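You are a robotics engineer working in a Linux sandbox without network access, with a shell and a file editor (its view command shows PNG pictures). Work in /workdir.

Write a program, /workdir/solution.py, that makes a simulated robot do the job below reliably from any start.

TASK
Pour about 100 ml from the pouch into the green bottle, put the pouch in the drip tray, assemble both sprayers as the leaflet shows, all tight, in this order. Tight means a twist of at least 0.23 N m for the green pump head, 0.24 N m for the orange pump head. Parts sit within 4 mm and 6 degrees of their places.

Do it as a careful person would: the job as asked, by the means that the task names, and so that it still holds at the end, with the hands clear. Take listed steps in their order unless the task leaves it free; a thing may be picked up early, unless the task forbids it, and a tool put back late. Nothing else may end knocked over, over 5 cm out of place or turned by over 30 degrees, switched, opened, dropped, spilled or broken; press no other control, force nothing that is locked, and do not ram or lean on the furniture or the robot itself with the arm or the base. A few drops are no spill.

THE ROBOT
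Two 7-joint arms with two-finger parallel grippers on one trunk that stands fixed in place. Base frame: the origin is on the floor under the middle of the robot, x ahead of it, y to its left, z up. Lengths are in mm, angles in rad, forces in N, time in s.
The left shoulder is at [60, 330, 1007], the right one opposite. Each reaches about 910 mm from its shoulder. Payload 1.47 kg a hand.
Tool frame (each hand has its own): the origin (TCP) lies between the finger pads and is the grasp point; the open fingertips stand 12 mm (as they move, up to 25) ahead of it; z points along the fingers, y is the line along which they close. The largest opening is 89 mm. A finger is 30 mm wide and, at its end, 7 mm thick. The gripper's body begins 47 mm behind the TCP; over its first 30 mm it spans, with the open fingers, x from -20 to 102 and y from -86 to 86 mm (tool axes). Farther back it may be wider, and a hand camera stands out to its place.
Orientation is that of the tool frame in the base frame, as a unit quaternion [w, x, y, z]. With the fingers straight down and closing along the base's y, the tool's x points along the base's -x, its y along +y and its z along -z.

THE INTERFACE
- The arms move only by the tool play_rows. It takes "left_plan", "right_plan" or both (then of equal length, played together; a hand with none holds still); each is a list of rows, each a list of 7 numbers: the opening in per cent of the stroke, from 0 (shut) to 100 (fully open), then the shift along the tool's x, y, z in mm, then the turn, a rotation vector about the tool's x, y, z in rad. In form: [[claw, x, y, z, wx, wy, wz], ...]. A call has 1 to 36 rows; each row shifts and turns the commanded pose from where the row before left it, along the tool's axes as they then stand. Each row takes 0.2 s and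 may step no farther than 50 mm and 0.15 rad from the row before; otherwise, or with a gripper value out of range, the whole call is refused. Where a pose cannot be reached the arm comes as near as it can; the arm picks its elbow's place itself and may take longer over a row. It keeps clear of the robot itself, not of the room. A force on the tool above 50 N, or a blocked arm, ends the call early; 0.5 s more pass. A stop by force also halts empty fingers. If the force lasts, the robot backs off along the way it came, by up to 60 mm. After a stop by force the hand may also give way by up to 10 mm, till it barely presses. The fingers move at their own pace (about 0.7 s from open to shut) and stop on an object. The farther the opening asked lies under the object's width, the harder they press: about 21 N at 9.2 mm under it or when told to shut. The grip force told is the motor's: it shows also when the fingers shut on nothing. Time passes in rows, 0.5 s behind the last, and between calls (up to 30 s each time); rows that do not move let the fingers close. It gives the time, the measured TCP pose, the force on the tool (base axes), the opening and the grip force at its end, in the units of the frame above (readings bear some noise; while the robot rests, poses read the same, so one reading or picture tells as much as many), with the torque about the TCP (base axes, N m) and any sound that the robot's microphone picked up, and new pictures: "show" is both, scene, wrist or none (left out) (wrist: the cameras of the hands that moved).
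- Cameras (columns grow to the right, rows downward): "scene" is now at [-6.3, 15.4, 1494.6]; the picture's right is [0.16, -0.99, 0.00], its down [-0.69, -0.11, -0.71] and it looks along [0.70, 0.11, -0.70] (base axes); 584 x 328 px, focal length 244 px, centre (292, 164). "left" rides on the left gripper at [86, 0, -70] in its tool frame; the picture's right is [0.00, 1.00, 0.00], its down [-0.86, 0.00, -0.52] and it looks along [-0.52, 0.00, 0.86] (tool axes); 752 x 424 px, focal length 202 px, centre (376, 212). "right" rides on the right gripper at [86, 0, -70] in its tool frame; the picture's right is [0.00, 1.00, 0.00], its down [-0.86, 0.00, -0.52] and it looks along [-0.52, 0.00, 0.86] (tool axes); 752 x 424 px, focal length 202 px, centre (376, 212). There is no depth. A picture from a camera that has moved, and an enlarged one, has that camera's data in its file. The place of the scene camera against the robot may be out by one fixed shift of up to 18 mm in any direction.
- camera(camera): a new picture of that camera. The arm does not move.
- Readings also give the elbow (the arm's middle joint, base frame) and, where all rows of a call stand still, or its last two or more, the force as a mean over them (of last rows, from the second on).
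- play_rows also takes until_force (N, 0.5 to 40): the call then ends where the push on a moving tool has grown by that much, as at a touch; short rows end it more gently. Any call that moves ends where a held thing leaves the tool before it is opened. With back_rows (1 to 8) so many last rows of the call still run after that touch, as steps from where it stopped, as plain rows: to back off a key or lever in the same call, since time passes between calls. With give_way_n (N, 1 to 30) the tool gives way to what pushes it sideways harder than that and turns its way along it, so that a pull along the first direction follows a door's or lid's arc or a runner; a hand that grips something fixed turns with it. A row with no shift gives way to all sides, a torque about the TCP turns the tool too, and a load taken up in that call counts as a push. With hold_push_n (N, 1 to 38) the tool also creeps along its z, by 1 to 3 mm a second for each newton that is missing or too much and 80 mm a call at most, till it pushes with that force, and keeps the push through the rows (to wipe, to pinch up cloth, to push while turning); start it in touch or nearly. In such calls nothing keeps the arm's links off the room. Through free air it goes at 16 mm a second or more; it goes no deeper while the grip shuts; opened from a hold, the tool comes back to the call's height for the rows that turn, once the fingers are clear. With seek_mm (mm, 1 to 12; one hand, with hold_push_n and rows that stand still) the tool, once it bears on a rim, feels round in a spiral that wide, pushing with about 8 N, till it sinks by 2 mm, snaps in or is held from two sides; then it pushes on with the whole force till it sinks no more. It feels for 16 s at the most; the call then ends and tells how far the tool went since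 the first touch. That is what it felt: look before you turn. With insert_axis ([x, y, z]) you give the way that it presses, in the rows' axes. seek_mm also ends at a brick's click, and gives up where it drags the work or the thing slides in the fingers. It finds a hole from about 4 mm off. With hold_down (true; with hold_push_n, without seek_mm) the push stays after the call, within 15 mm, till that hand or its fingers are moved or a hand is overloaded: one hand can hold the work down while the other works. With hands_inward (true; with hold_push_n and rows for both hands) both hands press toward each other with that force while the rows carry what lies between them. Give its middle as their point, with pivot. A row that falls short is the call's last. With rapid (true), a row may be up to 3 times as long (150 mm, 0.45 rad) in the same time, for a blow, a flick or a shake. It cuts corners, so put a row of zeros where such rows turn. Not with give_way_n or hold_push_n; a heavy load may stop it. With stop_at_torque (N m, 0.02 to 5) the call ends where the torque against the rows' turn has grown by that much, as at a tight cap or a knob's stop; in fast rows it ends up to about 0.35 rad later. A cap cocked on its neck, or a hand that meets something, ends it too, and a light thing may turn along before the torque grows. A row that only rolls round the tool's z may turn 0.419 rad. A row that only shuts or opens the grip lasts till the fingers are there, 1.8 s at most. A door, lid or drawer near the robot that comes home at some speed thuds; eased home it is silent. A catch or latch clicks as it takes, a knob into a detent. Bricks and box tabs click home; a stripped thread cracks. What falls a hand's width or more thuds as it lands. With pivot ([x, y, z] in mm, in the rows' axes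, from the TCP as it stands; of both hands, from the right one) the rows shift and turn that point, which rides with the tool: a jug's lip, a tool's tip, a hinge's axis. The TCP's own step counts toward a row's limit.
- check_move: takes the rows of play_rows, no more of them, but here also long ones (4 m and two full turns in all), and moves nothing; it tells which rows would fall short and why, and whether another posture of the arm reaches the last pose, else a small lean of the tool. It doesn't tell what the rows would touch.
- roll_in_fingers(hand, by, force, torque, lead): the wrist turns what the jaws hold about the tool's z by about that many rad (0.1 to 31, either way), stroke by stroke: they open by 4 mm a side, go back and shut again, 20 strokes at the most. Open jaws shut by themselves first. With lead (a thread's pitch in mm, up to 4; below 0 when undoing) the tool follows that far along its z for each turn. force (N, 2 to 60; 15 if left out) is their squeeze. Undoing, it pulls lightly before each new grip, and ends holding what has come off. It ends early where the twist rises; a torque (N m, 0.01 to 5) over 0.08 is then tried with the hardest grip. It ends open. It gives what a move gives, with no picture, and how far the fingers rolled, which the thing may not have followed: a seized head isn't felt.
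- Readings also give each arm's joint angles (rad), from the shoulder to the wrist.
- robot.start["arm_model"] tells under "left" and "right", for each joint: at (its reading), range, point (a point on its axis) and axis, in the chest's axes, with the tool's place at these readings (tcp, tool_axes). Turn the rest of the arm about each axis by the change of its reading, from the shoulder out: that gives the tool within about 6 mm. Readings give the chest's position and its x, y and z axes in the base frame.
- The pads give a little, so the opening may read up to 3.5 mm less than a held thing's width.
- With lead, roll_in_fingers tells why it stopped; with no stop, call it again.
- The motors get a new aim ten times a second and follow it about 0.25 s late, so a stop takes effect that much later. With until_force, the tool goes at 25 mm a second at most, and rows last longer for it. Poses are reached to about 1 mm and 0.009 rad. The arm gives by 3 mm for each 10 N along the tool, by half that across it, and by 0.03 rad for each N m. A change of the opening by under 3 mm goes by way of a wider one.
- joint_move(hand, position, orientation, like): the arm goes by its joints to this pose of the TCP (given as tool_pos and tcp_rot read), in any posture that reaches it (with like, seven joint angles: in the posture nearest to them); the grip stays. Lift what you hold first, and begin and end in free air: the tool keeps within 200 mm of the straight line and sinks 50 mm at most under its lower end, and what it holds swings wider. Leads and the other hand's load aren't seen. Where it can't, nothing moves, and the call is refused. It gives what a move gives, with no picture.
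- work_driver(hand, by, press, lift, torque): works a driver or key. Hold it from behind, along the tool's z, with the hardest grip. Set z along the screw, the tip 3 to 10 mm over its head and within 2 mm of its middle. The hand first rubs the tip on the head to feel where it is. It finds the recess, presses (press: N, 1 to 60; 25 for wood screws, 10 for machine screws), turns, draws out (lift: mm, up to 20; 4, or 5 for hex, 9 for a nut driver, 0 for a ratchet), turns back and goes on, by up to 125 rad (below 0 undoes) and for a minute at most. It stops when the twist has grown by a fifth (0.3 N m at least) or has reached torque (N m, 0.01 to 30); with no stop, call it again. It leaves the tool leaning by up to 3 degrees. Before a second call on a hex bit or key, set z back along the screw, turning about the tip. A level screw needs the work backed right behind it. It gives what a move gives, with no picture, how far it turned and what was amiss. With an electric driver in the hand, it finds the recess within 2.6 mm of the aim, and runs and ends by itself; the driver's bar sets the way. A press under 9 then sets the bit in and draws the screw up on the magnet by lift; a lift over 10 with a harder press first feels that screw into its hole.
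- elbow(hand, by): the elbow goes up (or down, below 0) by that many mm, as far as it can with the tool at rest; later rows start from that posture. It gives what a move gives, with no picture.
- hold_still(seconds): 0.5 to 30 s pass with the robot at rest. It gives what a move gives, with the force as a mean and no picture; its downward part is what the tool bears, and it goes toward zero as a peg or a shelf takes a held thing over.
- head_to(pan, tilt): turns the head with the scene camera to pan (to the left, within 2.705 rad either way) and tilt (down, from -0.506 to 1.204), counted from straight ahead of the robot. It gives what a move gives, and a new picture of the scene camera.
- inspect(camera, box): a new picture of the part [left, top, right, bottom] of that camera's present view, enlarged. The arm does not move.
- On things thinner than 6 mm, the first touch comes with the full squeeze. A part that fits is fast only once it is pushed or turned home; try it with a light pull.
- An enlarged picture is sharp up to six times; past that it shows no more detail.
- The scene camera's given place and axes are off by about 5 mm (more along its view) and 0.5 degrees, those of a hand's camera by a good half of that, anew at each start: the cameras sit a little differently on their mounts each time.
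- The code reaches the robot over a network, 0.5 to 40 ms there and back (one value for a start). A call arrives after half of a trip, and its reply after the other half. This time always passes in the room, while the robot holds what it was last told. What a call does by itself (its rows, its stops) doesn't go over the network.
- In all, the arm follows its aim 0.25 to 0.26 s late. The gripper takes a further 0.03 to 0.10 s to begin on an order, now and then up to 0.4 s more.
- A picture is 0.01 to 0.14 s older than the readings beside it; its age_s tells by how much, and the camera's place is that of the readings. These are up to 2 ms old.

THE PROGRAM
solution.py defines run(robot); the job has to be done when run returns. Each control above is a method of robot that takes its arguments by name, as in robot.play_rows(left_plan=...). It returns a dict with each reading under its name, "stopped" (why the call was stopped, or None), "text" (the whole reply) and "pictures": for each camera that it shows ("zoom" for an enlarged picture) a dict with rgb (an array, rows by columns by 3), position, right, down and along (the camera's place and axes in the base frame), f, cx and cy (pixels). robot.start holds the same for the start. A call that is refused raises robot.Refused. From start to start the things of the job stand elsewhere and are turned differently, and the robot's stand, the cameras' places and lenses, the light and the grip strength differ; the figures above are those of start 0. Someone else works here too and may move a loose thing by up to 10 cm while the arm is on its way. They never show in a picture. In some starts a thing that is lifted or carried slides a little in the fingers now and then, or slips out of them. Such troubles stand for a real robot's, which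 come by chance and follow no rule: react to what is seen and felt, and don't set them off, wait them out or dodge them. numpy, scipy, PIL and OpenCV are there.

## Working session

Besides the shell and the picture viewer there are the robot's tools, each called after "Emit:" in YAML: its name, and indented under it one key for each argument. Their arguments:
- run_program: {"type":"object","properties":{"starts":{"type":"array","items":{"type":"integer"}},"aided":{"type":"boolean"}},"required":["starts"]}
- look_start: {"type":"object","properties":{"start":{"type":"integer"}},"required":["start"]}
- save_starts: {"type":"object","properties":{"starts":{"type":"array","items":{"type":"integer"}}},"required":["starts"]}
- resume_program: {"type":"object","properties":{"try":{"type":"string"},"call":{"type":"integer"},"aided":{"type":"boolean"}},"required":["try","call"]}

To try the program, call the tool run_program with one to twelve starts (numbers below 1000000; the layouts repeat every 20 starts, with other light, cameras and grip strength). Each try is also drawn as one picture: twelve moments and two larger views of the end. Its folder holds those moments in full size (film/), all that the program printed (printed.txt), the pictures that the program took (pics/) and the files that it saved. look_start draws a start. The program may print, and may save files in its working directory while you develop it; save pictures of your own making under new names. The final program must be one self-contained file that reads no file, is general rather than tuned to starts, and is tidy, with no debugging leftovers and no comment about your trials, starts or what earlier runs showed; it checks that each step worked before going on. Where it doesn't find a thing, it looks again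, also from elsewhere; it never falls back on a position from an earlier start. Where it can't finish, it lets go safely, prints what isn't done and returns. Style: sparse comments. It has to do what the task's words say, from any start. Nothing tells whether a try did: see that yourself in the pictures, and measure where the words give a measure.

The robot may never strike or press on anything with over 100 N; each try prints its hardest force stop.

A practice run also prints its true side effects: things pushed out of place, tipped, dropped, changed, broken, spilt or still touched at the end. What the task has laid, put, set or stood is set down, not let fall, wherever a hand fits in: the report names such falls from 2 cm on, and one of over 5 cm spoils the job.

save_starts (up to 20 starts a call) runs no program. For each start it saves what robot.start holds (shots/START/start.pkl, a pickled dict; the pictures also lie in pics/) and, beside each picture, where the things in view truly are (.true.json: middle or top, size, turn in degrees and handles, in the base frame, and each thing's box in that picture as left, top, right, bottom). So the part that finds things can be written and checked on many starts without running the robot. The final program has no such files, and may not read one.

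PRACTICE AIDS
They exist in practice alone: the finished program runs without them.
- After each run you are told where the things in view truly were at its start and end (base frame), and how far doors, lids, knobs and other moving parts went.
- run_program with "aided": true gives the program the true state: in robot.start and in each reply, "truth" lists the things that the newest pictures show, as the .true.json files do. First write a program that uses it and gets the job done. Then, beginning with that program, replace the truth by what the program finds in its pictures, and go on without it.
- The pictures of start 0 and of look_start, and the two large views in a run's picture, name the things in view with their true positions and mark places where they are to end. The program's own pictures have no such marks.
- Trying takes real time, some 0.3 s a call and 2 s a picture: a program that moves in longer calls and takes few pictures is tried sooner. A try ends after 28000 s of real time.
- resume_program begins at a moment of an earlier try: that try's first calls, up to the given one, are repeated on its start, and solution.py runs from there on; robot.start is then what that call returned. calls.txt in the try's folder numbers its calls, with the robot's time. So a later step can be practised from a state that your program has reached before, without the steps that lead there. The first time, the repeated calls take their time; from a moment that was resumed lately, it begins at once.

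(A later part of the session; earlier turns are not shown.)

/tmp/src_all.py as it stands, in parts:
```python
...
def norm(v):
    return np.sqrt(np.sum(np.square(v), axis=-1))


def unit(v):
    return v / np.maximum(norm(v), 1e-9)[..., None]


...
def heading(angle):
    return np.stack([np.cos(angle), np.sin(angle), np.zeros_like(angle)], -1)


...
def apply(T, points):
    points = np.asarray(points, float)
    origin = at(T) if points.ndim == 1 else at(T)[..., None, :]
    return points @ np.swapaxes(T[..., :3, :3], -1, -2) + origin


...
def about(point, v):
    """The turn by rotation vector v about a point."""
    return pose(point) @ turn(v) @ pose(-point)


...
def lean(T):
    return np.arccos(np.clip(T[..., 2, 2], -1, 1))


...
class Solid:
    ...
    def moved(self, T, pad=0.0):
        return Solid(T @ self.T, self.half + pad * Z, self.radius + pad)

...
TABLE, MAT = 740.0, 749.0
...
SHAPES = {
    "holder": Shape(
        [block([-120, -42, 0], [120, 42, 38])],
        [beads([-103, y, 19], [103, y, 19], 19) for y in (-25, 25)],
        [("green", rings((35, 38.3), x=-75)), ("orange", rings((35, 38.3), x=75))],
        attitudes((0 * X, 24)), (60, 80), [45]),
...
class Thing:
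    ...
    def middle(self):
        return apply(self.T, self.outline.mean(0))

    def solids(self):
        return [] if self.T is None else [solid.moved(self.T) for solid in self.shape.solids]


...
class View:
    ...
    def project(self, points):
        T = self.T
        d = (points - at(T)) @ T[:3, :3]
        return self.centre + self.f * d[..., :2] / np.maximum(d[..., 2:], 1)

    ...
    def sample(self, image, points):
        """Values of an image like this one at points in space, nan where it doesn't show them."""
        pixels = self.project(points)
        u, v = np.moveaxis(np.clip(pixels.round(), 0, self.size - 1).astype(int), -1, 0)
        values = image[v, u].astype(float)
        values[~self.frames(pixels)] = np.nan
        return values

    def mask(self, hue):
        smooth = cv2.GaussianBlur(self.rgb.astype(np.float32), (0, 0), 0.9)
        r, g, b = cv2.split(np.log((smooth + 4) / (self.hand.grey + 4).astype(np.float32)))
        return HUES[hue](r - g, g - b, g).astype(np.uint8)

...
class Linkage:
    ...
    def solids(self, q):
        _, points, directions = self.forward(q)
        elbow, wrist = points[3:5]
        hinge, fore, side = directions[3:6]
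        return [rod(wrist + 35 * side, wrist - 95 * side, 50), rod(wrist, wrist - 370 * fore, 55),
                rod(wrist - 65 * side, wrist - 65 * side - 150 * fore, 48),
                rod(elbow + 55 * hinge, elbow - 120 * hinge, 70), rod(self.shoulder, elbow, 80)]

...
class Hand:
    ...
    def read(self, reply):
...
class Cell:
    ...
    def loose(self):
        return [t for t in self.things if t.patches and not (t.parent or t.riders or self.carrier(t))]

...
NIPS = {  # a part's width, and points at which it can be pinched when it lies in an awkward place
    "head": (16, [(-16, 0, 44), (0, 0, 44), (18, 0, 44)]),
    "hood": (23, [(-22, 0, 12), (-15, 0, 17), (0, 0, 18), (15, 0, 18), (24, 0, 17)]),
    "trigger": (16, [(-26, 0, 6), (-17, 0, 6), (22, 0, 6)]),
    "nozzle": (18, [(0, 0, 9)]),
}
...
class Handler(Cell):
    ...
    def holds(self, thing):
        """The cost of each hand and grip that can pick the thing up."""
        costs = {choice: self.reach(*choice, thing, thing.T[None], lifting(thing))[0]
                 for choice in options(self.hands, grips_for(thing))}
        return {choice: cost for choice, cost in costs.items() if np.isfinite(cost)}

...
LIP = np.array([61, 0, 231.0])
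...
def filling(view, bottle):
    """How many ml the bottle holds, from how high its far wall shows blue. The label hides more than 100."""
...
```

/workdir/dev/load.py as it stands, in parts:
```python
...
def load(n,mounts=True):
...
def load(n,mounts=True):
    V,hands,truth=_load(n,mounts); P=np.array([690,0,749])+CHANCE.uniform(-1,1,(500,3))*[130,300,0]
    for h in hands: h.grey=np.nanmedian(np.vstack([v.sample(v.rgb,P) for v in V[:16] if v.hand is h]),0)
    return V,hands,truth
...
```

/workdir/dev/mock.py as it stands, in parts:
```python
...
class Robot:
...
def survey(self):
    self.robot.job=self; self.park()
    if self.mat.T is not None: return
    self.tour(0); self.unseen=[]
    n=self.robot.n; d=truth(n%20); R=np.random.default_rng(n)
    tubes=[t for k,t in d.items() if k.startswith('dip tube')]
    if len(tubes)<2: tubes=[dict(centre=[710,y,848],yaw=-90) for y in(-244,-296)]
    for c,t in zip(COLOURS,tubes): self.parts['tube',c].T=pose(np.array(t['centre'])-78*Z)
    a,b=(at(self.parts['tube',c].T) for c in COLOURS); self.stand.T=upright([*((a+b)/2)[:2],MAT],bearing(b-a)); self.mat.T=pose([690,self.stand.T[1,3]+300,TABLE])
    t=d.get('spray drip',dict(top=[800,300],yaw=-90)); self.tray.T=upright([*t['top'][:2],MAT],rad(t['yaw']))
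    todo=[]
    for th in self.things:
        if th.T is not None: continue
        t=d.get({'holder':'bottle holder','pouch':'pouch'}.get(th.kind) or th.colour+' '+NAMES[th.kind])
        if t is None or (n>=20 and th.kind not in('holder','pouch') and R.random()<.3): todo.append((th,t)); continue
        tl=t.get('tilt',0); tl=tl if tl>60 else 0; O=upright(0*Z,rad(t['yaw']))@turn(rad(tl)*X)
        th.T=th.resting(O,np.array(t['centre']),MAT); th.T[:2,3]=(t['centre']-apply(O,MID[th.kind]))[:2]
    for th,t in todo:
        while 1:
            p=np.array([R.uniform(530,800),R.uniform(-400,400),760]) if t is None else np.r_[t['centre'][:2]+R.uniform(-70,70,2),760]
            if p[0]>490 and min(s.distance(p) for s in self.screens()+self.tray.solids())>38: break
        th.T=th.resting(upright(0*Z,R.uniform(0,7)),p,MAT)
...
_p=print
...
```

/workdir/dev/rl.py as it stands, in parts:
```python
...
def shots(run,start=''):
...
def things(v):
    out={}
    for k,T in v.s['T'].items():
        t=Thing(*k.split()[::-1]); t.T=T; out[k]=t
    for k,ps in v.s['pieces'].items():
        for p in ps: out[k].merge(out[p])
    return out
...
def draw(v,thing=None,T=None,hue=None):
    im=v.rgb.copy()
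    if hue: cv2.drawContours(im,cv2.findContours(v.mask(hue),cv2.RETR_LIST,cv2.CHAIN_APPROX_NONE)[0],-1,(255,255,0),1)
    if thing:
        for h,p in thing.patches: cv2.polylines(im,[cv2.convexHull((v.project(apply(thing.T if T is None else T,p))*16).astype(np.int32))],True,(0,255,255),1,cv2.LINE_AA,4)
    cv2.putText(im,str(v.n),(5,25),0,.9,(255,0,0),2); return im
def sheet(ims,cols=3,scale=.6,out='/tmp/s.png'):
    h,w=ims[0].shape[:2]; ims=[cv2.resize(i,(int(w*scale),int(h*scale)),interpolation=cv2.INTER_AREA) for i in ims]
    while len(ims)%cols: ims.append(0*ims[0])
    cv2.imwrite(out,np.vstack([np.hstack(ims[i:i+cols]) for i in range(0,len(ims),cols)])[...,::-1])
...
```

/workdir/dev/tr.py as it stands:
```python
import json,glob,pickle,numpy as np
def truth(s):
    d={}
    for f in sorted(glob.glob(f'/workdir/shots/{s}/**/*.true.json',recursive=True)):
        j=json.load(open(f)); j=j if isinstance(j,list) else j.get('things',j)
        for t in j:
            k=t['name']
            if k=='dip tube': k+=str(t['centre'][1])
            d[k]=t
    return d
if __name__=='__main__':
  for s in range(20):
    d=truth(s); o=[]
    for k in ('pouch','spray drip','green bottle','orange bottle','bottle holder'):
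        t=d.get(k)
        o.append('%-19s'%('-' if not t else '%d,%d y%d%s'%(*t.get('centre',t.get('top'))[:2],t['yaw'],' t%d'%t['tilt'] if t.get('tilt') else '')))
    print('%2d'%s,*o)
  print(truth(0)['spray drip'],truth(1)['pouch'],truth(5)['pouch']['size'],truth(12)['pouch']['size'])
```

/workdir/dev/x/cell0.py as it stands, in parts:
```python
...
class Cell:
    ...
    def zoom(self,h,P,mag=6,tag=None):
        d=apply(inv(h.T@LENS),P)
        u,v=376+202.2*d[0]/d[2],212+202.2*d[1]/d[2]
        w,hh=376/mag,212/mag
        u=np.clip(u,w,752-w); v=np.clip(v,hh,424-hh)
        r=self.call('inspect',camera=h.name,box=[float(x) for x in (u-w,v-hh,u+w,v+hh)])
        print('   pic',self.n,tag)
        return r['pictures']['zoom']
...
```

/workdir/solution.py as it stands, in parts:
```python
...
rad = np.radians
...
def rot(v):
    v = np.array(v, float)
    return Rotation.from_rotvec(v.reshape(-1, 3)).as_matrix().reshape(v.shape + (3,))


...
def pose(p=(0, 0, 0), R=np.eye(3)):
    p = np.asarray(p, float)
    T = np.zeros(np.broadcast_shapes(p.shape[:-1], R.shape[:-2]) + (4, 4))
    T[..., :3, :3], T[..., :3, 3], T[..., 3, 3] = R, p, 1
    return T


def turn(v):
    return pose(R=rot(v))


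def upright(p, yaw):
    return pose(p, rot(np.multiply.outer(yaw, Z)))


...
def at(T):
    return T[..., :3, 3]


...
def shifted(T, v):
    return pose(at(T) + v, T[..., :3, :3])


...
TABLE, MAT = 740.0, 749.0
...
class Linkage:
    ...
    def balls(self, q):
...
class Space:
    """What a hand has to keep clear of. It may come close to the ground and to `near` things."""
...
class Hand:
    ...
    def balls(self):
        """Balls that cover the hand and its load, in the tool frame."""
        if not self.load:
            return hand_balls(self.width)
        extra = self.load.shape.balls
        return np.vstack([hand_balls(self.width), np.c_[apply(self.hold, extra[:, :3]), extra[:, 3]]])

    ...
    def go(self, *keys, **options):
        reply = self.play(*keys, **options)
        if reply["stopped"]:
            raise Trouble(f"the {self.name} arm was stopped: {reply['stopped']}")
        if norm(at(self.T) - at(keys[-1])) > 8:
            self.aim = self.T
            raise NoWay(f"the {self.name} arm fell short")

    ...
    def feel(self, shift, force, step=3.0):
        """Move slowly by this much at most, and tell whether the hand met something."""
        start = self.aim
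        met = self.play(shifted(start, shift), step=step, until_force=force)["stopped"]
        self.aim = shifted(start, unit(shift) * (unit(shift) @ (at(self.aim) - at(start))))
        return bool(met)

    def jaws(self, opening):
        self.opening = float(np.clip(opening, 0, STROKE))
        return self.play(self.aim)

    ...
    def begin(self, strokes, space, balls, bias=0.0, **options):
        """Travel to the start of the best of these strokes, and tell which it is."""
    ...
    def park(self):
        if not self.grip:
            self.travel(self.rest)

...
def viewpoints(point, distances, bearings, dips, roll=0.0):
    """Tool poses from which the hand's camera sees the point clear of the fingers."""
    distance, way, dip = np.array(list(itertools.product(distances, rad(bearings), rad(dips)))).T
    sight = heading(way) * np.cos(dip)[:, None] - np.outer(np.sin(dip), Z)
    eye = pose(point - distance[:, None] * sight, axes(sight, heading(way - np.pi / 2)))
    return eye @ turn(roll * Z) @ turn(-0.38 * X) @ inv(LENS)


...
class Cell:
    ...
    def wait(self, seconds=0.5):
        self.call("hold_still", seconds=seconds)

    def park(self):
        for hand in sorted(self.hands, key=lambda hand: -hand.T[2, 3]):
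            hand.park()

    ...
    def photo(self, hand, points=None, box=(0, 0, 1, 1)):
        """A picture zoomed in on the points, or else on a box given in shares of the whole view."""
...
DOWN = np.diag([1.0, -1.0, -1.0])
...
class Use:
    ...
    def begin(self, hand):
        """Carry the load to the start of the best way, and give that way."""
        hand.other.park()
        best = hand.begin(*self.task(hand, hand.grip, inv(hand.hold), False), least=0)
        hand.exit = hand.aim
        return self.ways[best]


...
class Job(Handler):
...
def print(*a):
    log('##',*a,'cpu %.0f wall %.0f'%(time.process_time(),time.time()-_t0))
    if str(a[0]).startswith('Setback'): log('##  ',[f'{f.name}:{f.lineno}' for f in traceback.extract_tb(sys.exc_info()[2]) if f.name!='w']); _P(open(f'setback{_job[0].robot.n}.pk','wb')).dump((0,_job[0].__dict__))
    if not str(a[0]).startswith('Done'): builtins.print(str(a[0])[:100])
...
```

```bash
cd /workdir; cat > /tmp/exp.py <<'E'

def run(robot):
    np.set_printoptions(precision=1,suppress=True)
    job=Job(robot); h=job.hands[1]; job.park()
    c=np.array([710.,-270,MAT])
    job.stand.T=upright(c,rad(90))
    for way,dip in ((60,35),(-70,35),(-20,88),(0,30)):
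        eyes=viewpoints(c+[20,0,100],(330,400,480),[way,way*.8],(dip,dip+10))
        with contextlib.suppress(NoWay):
            h.begin(eyes[:,None],Space(h),h.balls(),1.0*np.arange(len(eyes))); job.photo(h,c+np.array([[-40,-50,0],[100,50,0],[0,0,180]]))
    T=pose(c+[0,0,280],rot(rad(90)*Z)@DOWN)
    job.unseen=[]
    k=h.begin(np.array([T,T@turn(np.pi*Z)])[:,None],Space(h),h.balls())
    print('down',h.feel(-112*Z,6,5),at(h.T))
    r=h.jaws(0); print('w',h.width,h.force)
    print('lift',h.feel(20*Z,12,2),at(h.T),h.force); job.wait(3); print(h.force,h.width)
    r=robot.camera(camera='right'); print([(t['name'],t['centre'],t['tilt']) for t in r['truth'] if 'tube' in t['name']])
    print('down',h.feel(-25*Z,4,2),at(h.T)); h.jaws(88); h.go(shifted(h.aim,100*Z))
E
cat dev/src/*.py /tmp/exp.py > solution.py
```

```text
(no output)
```

Emit:
run_program:
  starts: [19]
  aided: true

```text
start 19: the program ran to its end; ended at 55 s after 28 calls; force stops 0; side effects: none; picture: runs/053_start19/film.png
truly, at the start (base frame, mm): pouch middle [682.0, 233.0, 874.0], turned -62.0 degrees; green bottle middle [799.0, 1.0, 824.0], turned -5.0 degrees; bottle holder middle [690.0, 30.0, 768.0], turned -90.0 degrees; dip tube middle [710.0, -244.0, 848.0], turned -90.0 degrees; orange bottle middle [546.0, 3.0, 824.0], turned -154.0 degrees; dip tube middle [710.0, -296.0, 848.0], turned -90.0 degrees; green pump head middle [637.0, 491.0, 770.0], turned -46.0 degrees; green trigger lever middle [567.0, 133.0, 756.0], turned -75.0 degrees; green nozzle middle [497.0, 153.0, 748.0], turned -116.0 degrees; green sprayer hood middle [539.0, 391.0, 761.0], turned 128.0 degrees; orange pump head middle [557.0, -183.0, 775.0], turned 82.0 degrees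; orange trigger lever middle [499.0, -193.0, 747.0], turned 80.0 degrees; orange sprayer hood middle [523.0, -386.0, 761.0], turned 156.0 degrees
truly, at the end (base frame, mm): pouch middle [682.0, 233.0, 874.0], turned -62.0 degrees; green bottle middle [799.0, 1.0, 824.0], turned -5.0 degrees; spray drip top [800.0, 300.0, 753.0], turned -90.0 degrees; bottle holder middle [690.0, 30.0, 768.0], turned -90.0 degrees; dip tube middle [706.0, -245.0, 848.0], turned -90.0 degrees; orange bottle middle [546.0, 3.0, 824.0], turned -155.0 degrees; dip tube middle [706.0, -297.0, 848.0], turned -90.0 degrees; green pump head middle [637.0, 491.0, 770.0], turned -46.0 degrees; green trigger lever middle [567.0, 133.0, 756.0], turned -75.0 degrees; green nozzle middle [497.0, 153.0, 748.0], turned -116.0 degrees; green sprayer hood middle [539.0, 391.0, 761.0], turned 128.0 degrees; orange pump head middle [557.0, -183.0, 775.0], turned 81.0 degrees; orange trigger lever middle [499.0, -193.0, 747.0], turned 80.0 degrees; orange nozzle middle [796.0, -272.0, 757.0], turned -176.0 degrees; orange sprayer hood middle [523.0, -386.0, 761.0], turned 156.0 degrees; tube stand middle [706.0, -271.0, 830.0], turned -90.0 degrees
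down False [ 710.3 -269.3  915.7]
w 52.2 [0.3 0.1 1.2]
lift False [ 710.  -270.5  936.1] [-0.3 -0.4 -1.2]
[ 0.1 -0.1 -1.6] 52.2
[('dip tube', [704.0, -245.0, 868.0], 2), ('dip tube', [704.0, -297.0, 868.0], 2), ('tube stand', [706.0, -271.0, 850.0], 2)]
down True [ 710.3 -270.   915.6]
```

```bash
cd /workdir; ./py <<'E'
ims=[cv2.imread(p)[...,::-1] for p in sorted(glob.glob('/workdir/runs/053_start19/pics/*zoom.png'))]
sheet(ims,2,.8)
E
```

```text
(no output)
```

View /tmp/s.png

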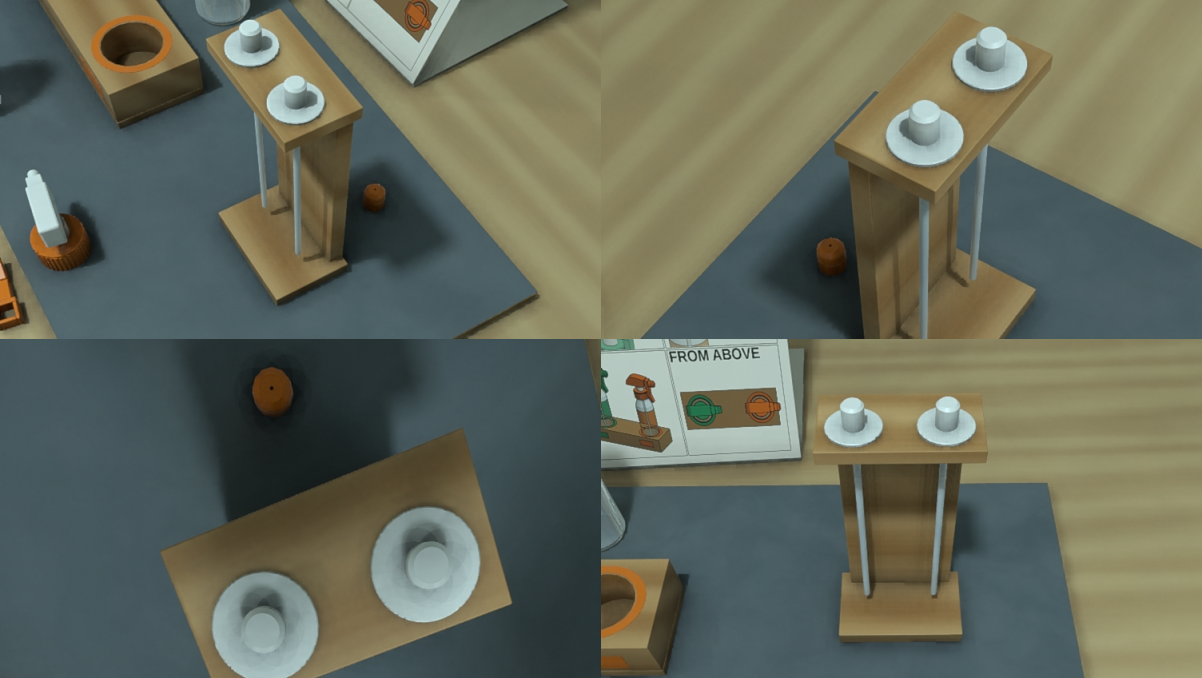

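```bash
cd /workdir/dev; python3 - <<'E'
s=open('tr.py').read()
s=s.replace("    return d\n","""    for k,v in pickle.load(open('/workdir/data/layouts.pk','rb'))[s].items():
        for t in v: d.setdefault(k+str(t['centre'][1]) if k=='dip tube' else k,t)
    return d
""",1)
open('tr.py','w').write(s)
s=open('mock.py').read()
s=s.replace("self.mat.T=pose([690,self.stand.T[1,3]+300,TABLE])","b_=d['sprayer board']; self.mat.T=upright([*b_['centre'][:2],TABLE],rad(b_['yaw']+90))")
s=s.replace("    if len(tubes)<2:","    tubes=[tubes[0],max(tubes,key=lambda t:abs(t['centre'][1]-tubes[0]['centre'][1]))]\n    if len(tubes)<2:")
open('mock.py','w').write(s)
E
cat > t_st.py <<'E'
from mock import *
for n in range(20):
    r=Robot(n); r.moved=[]; j=Job(r); r.job=j; j.tour=lambda s:None; j.survey()
    home=j.stand.T; loose=j.loose(); Ts={t:t.T for t in loose}
    for p in loose:
        if p.kind in NIPS and norm((p.middle()-at(home))[:2])<190:
            for t in loose: t.T=None
            p.T=Ts[p]; j.stand.T=None
            def c(T,pad):
                j.unseen=[SHAPES['stand'].solids[0].moved(T,pad)]; return min(j.holds(p).values(),default=99)
            o=[c(home,0),c(home,6),c(shifted(home,-900*Z),0)]
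            if o[1]>o[2]+.5: _p=__builtins__.print; _p(n,p,at(p.T).round(),np.round(o,1))
            if o[1]>90:
                for d in (20,36,):
                  for a in (0,20,-20): _p('   ',d,a,[round(c(shifted(home,d*heading(rad(w)))@turn(rad(a)*Z),6),1) for w in range(0,360,45)])
            for t in loose: t.T=Ts[t]
E
timeout 500 python3 t_st.py 2>&1 | sed 's/np.float64//g' | tail -50
```

```text
    20 -20 [99, 99, 99, 99, 99, 99, 99, 99]
    36 0 [99, 99, 99, 99, 99, 99, 99, 99]
    36 20 [99, 99, 99, 99, 99, 99, 99, 99]
    36 -20 [99, 99, 99, 99, 99, 99, 99, 99]
10 orange nozzle [ 620. -272.  749.] [1.3 1.4 0.7]
11 orange nozzle [ 779. -437.  749.] [99. 99.  1.]
    20 0 [99, (3.2), (1.7), (2.2), 99, 99, 99, 99]
    20 20 [99, 99, (2.1), (2.1), 99, 99, 99, 99]
    20 -20 [99, (2.6), (2.1), 99, 99, 99, 99, 99]
    36 0 [99, (2.1), (1.6), (1.6), 99, 99, 99, 99]
    36 20 [99, (1.7), (1.6), (1.6), (2.9), 99, 99, 99]
    36 -20 [99, (2.2), (1.6), (1.7), (2.5), 99, 99, 99]
12 orange head [ 670. -415.  749.] [1.2 1.3 0.7]
12 orange hood [ 803. -249.  749.] [99.  99.   2.6]
    20 0 [99, 99, 99, 99, 99, 99, 99, 99]
    20 20 [99, 99, 99, 99, 99, 99, 99, 99]
    20 -20 [99, 99, 99, 99, 99, 99, 99, 99]
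    36 0 [99, 99, 99, 99, 99, 99, 99, 99]
    36 20 [99, 99, 99, 99, 99, 99, 99, 99]
    36 -20 [99, 99, 99, 99, 99, 99, 99, 99]
12 orange trigger [ 617. -273.  749.] [1.9 2.6 0.9]
12 orange nozzle [ 751. -393.  749.] [1.7 2.2 1. ]
13 orange head [ 603. -296.  749.] [1.4 1.6 0.6]
13 orange hood [ 760. -484.  749.] [3.1 3.1 1.2]
13 orange trigger [ 775. -263.  749.] [ 2.4 99.   1.1]
    20 0 [99, 99, 99, 99, (2.1), (1.3), (1.4), 99]
    20 20 [99, 99, 99, 99, (1.5), (1.1), (1.2), (2.3)]
    20 -20 [99, 99, 99, 99, (1.5), (1.1), (1.2), (2.1)]
    36 0 [99, 99, 99, 99, (1.2), (1.1), (1.1), (2.0)]
    36 20 [99, 99, 99, 99, (1.1), (1.1), (1.1), (2.2)]
    36 -20 [99, 99, 99, 99, (1.1), (1.1), (1.1), (1.4)]
14 orange head [ 620. -314.  749.] [1.6 1.6 0.6]
14 orange hood [ 621. -232.  749.] [1.5 1.6 1. ]
15 orange nozzle [ 828. -245.  749.] [99.  99.   1.4]
    20 0 [99, 99, 99, 99, 99, 99, 99, 99]
    20 20 [99, 99, 99, 99, 99, 99, 99, 99]
    20 -20 [99, 99, 99, 99, 99, 99, 99, 99]
    36 0 [99, 99, 99, 99, 99, 99, 99, 99]
    36 20 [99, 99, 99, 99, 99, 99, 99, 99]
    36 -20 [99, 99, 99, 99, 99, 99, 99, 99]
16 orange head [ 636. -364.  749.] [1.3 1.3 0.7]
17 orange head [ 635. -321.  749.] [1.7 2.1 0.6]
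18 orange head [ 620. -166.  749.] [1.1 1.3 0.7]
19 orange nozzle [ 796. -272.  749.] [99. 99.  1.]
    20 0 [99, 99, 99, 99, 99, 99, 99, 99]
    20 20 [99, 99, 99, 99, 99, 99, 99, 99]
    20 -20 [99, 99, 99, 99, 99, 99, 99, 99]
    36 0 [99, 99, 99, 99, (3.1), 99, 99, 99]
    36 20 [99, 99, 99, 99, 99, 99, 99, 99]
    36 -20 [99, 99, 99, 99, (3.5), 99, 99, 99]
```

```bash
cd /workdir; cat dev/t_pv.py; ./py <<'E'
ims=[]
for n in (45,46,47,50,57,58):
    V=shots(52,n); W=[v for v in V.values() if 'level' in v.s['who']]
    th=things(W[0]); lv=[filling(v,things(v)['green bottle']) for v in W]
    k=int(np.argmax(np.array(lv)>45))
    for v in (W[0],W[k]):
        th=things(v); p=th['pouch']; im=draw(v,p,hue='purple'); cv2.circle(im,tuple(v.project(apply(p.T,LIP)).astype(int).tolist()),3,(255,0,0),-1); ims.append(im[:260,130:620])
sheet(ims,4,.8)
E
```

```text
import mock,sys
from mock import *
out=[]
def photo(self,hand,points=None,box=None):
    self.wait()
    if sys._getframe(1).f_code.co_name=='closeups' and hand.other.load is self.pouch:
        s=at(hand.T@LENS)-self.pouch.middle(); out.append('%.2f/%d/%d'%(unit(s)@hand.other.T[:3,1],norm(s),(np.abs(hand.frame(hand.T,points)-.5).max()>.47)))
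Cell.photo=photo
for n in map(int,sys.argv[1:]):
    j=Job(Robot(n)); j.robot.moved=[]; blueness.n=0; out.clear()
    j.attempt(j.pour); j.attempt(j.stow); mock._p(n,*out,flush=True)
```

View /tmp/s.png

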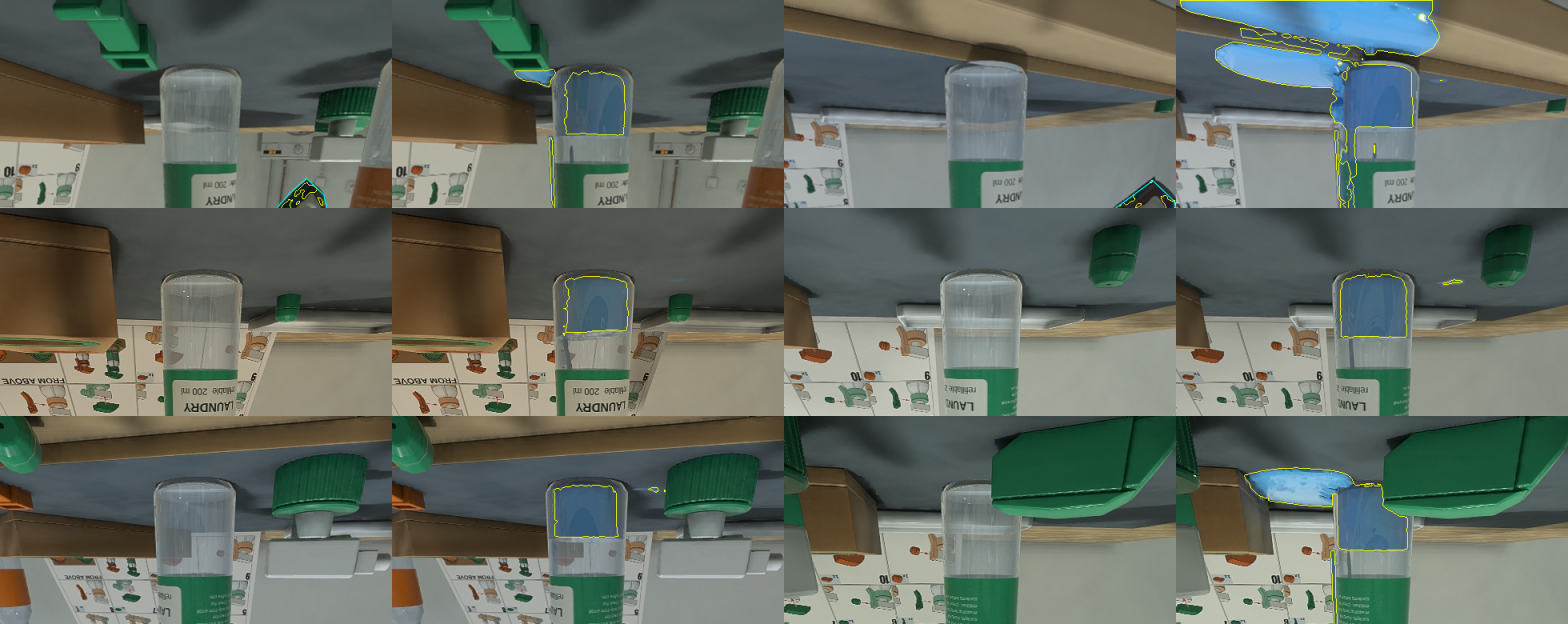

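```bash
cd /workdir; ./py <<'E'
ims=[]
for n in (45,46,47,50,57,58):
    V=shots(52,n); W=[v for v in V.values() if 'level' in v.s['who']]
    th=things(W[0]); lv=[filling(v,things(v)['green bottle']) for v in W]
    k=int(np.argmax(np.array(lv)>45))
    for v in (W[0],W[k]):
        th=things(v); p=th['pouch']; im=draw(v,p,hue='purple'); cv2.circle(im,tuple(v.project(apply(p.T,LIP)).astype(int).tolist()),3,(255,0,0),-1); ims.append(im[::-1,::-1][:190,170:500].copy())
sheet(ims,4,1.15)
E
```

```text
(no output)
```

View /tmp/s.png

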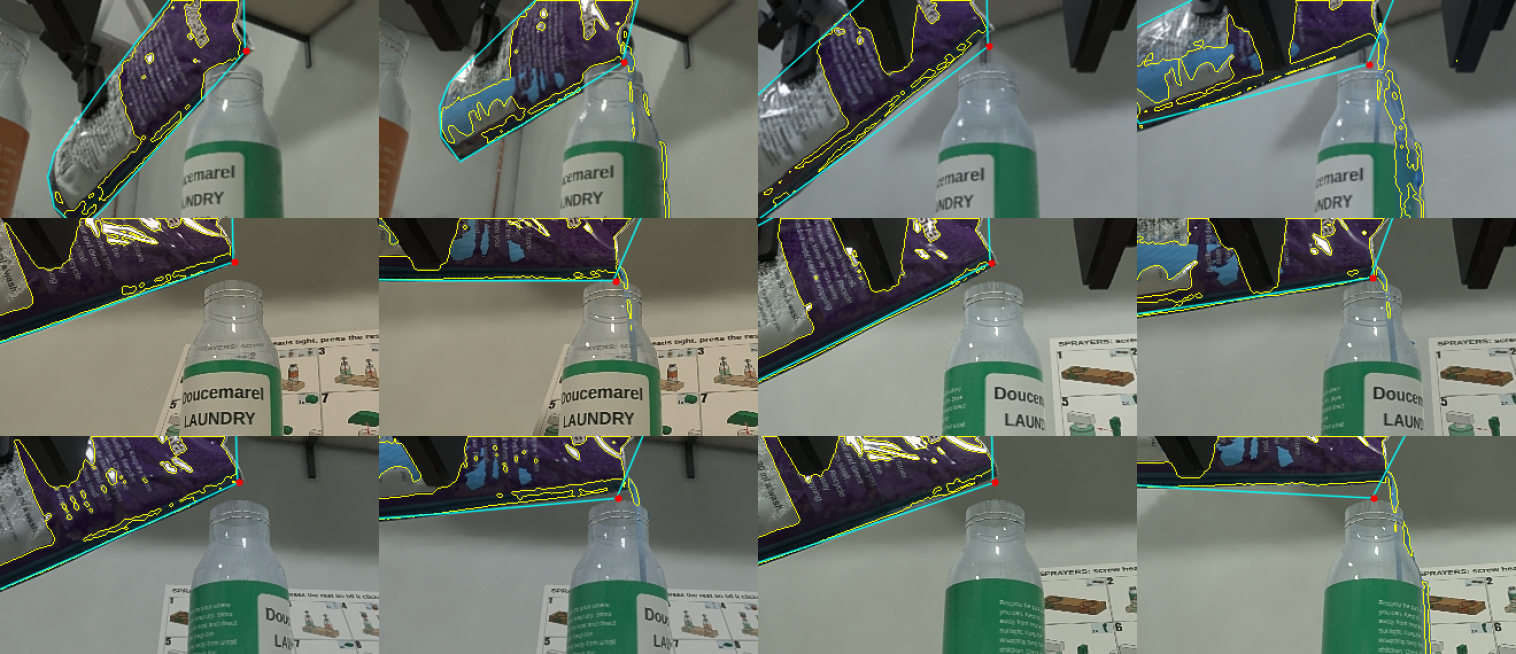

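```bash
cd /workdir; ./py <<'E'
x,z=np.mgrid[10:85:.5,185:260:.5]
P=np.stack([x,0*x,z],-1); ims=[]; acc=[]
for n in (42,44,45,46,47,50,52,53,55,57,58,59):
    V=shots(52,n); W=[v for v in V.values() if 'level' in v.s['who']]
    if not W: continue
    v=W[0]; p=things(v)['pouch']; pts=apply(p.T,P.reshape(-1,3))
    m=v.sample(v.mask('purple'),pts).reshape(x.shape); acc.append(m)
    im=np.nan_to_num(v.sample(v.rgb,pts)).reshape(*x.shape,3); im=np.clip(im*2,0,255).astype(np.uint8); im=cv2.resize(im,None,fx=2,fy=2)
    cv2.drawContours(im,cv2.findContours(cv2.resize(np.nan_to_num(m).astype(np.uint8),None,fx=2,fy=2),1,1)[0],-1,(255,255,0),1)
    cv2.polylines(im,[np.int32([[(b-185)*4,(a-10)*4] for a,b in((60,185),(61,230),(15,251))])],False,(0,255,255))
    cv2.putText(im,'%d %.2f'%(n,unit(pts.mean(0)-at(v.T))@p.T[:3,1]),(5,290),0,.7,(255,0,0),2)
    ims.append(im)
sheet(ims,6,.8)
E
```

```text
(no output)
```

View /tmp/s.png

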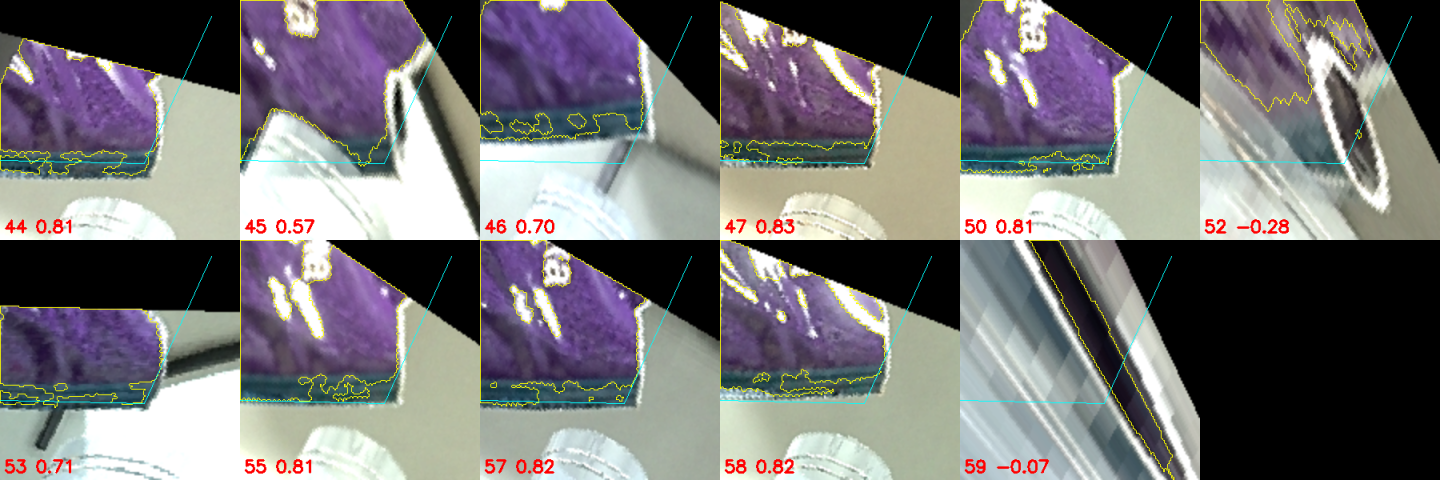

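```bash
cd /workdir; cat > dev/t_lip.py <<'E'
CORNER=np.array([53,0,233.])
def follow(view,T,pinch):
    patch=np.mgrid[-17:18:2,0:1,-17:18:2].reshape(3,-1).T
    inside=(patch[:,0]<0)&(patch[:,2]<0)
    swing,slide=np.mgrid[-12:12.1:.25,-8:8.1:1].reshape(2,-1)
    poses=about(pinch,np.outer(rad(swing),T[:3,1]))@T@pose(np.outer(slide,Z))
    seen=view.sample(view.mask('purple')>view.mask('blue'),apply(poses,CORNER+patch))>0
    score=seen[:,inside].mean(1)-1.5*seen[:,~inside].mean(1)-np.abs(slide)/100
    k=score.argmax(); return poses[k],swing[k],slide[k],score[k]
for n in (44,45,46,47,50,52,53,55,57,58,59):
    V=shots(52,n); W=[v for v in V.values() if 'level' in v.s['who']]; o=[]
    for v in W[:-2:len(W)//7]:
        p=things(v)['pouch']; T,sw,sl,q=follow(v,p.T,apply(p.T,[-12,0,90])); tr=v.s['truth']['pouch'][0]
        o.append('%d: %.1f/%d q%.2f (%.0f)'%(np.degrees(lean(p.T)),sw,sl,q,tr['tilt']-np.degrees(lean(p.T))))
    print(n,' | '.join(o))
E
./py < dev/t_lip.py
```

```text
44 63: 1.8/3 q0.97 (0) | 66: 1.8/3 q0.97 (0) | 69: 1.8/3 q0.97 (0) | 73: 1.8/2 q0.97 (-0) | 76: 1.5/2 q0.97 (0) | 79: 1.5/3 q0.97 (-0) | 82: 1.2/2 q0.98 (-0) | 84: 1.2/2 q0.98 (-0)
45 63: 0.2/-2 q0.97 (0) | 66: 0.2/-2 q0.98 (-0) | 69: 0.2/-3 q0.97 (0) | 73: 0.0/-3 q0.95 (-1) | 77: 0.5/-3 q0.95 (-0) | 77: 0.2/-3 q0.95 (0) | 81: 0.8/-3 q0.93 (-0) | 83: 0.5/-3 q0.88 (0)
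46 63: -4.5/-2 q0.98 (-4) | 67: -5.0/-2 q0.98 (-4) | 72: -5.8/-3 q0.96 (-5) | 77: -5.5/-3 q0.97 (-5) | 81: -5.5/-3 q0.95 (-6) | 84: -5.5/-3 q0.97 (-6) | 89: -5.8/-4 q0.95 (-6)
47 63: 0.5/0 q0.98 (0) | 66: 0.0/0 q0.98 (-0) | 69: -0.2/0 q1.00 (-1) | 73: -0.5/0 q1.00 (-1) | 77: -0.5/0 q0.99 (-1) | 79: -0.8/0 q1.00 (-1) | 82: -0.8/0 q1.00 (-2) | 85: -0.5/0 q1.00 (-1)
50 63: 1.2/1 q0.99 (-1) | 66: 1.0/1 q0.99 (-0) | 70: 0.8/0 q0.99 (-1) | 73: 1.0/1 q0.99 (-0) | 77: 0.8/0 q0.99 (-1) | 78: 0.5/0 q0.98 (-1) | 81: 0.5/0 q1.00 (-1) | 84: 0.8/0 q1.00 (-1)
52 63: -12.0/-6 q0.55 (1) | 66: -12.0/-1 q0.32 (1) | 70: -11.2/-8 q0.57 (1) | 73: -10.2/-4 q0.63 (0) | 76: -11.0/-7 q0.59 (0) | 78: 0.2/8 q0.50 (1) | 81: -10.5/-6 q0.51 (0) | 84: -9.5/-2 q0.55 (1)
53 64: 0.5/2 q0.98 (-0) | 66: 0.2/2 q0.97 (-1) | 71: 0.0/2 q0.96 (-0) | 75: 0.0/2 q0.97 (-1) | 78: -0.2/2 q0.98 (-1) | 80: -0.5/2 q0.97 (-1) | 84: -0.2/2 q0.97 (-1)
55 63: -0.5/0 q0.99 (0) | 66: -0.2/1 q0.99 (-1) | 69: -0.5/0 q1.00 (0) | 73: -0.2/0 q1.00 (-1) | 77: -0.2/0 q1.00 (-0) | 78: -0.5/0 q1.00 (-1) | 82: -0.8/0 q0.99 (-0) | 83: -0.5/0 q1.00 (-1)
57 64: 0.0/1 q0.99 (-1) | 66: -0.2/1 q0.99 (-1) | 71: -1.0/0 q1.00 (-2) | 75: -1.5/0 q1.00 (-2) | 79: -1.5/0 q0.99 (-3) | 81: -1.8/0 q1.00 (-3) | 86: -2.2/0 q0.97 (-3)
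58 64: -1.2/1 q0.88 (-3) | 66: -1.8/1 q0.89 (-3) | 71: -2.5/1 q0.90 (-4) | 75: -2.8/1 q0.92 (-4) | 79: -3.2/2 q0.96 (-5) | 82: -3.8/1 q0.96 (-5) | 86: -4.0/1 q0.98 (-5) | 89: -4.5/1 q0.98 (-5)
59 63: -2.2/0 q0.33 (0) | 66: -2.2/0 q0.39 (-0) | 69: -2.8/0 q0.40 (-1) | 73: -2.0/1 q0.30 (-1) | 77: -4.0/-4 q0.23 (-0) | 78: -1.8/0 q0.24 (-1) | 82: -1.5/1 q0.22 (-0)
```

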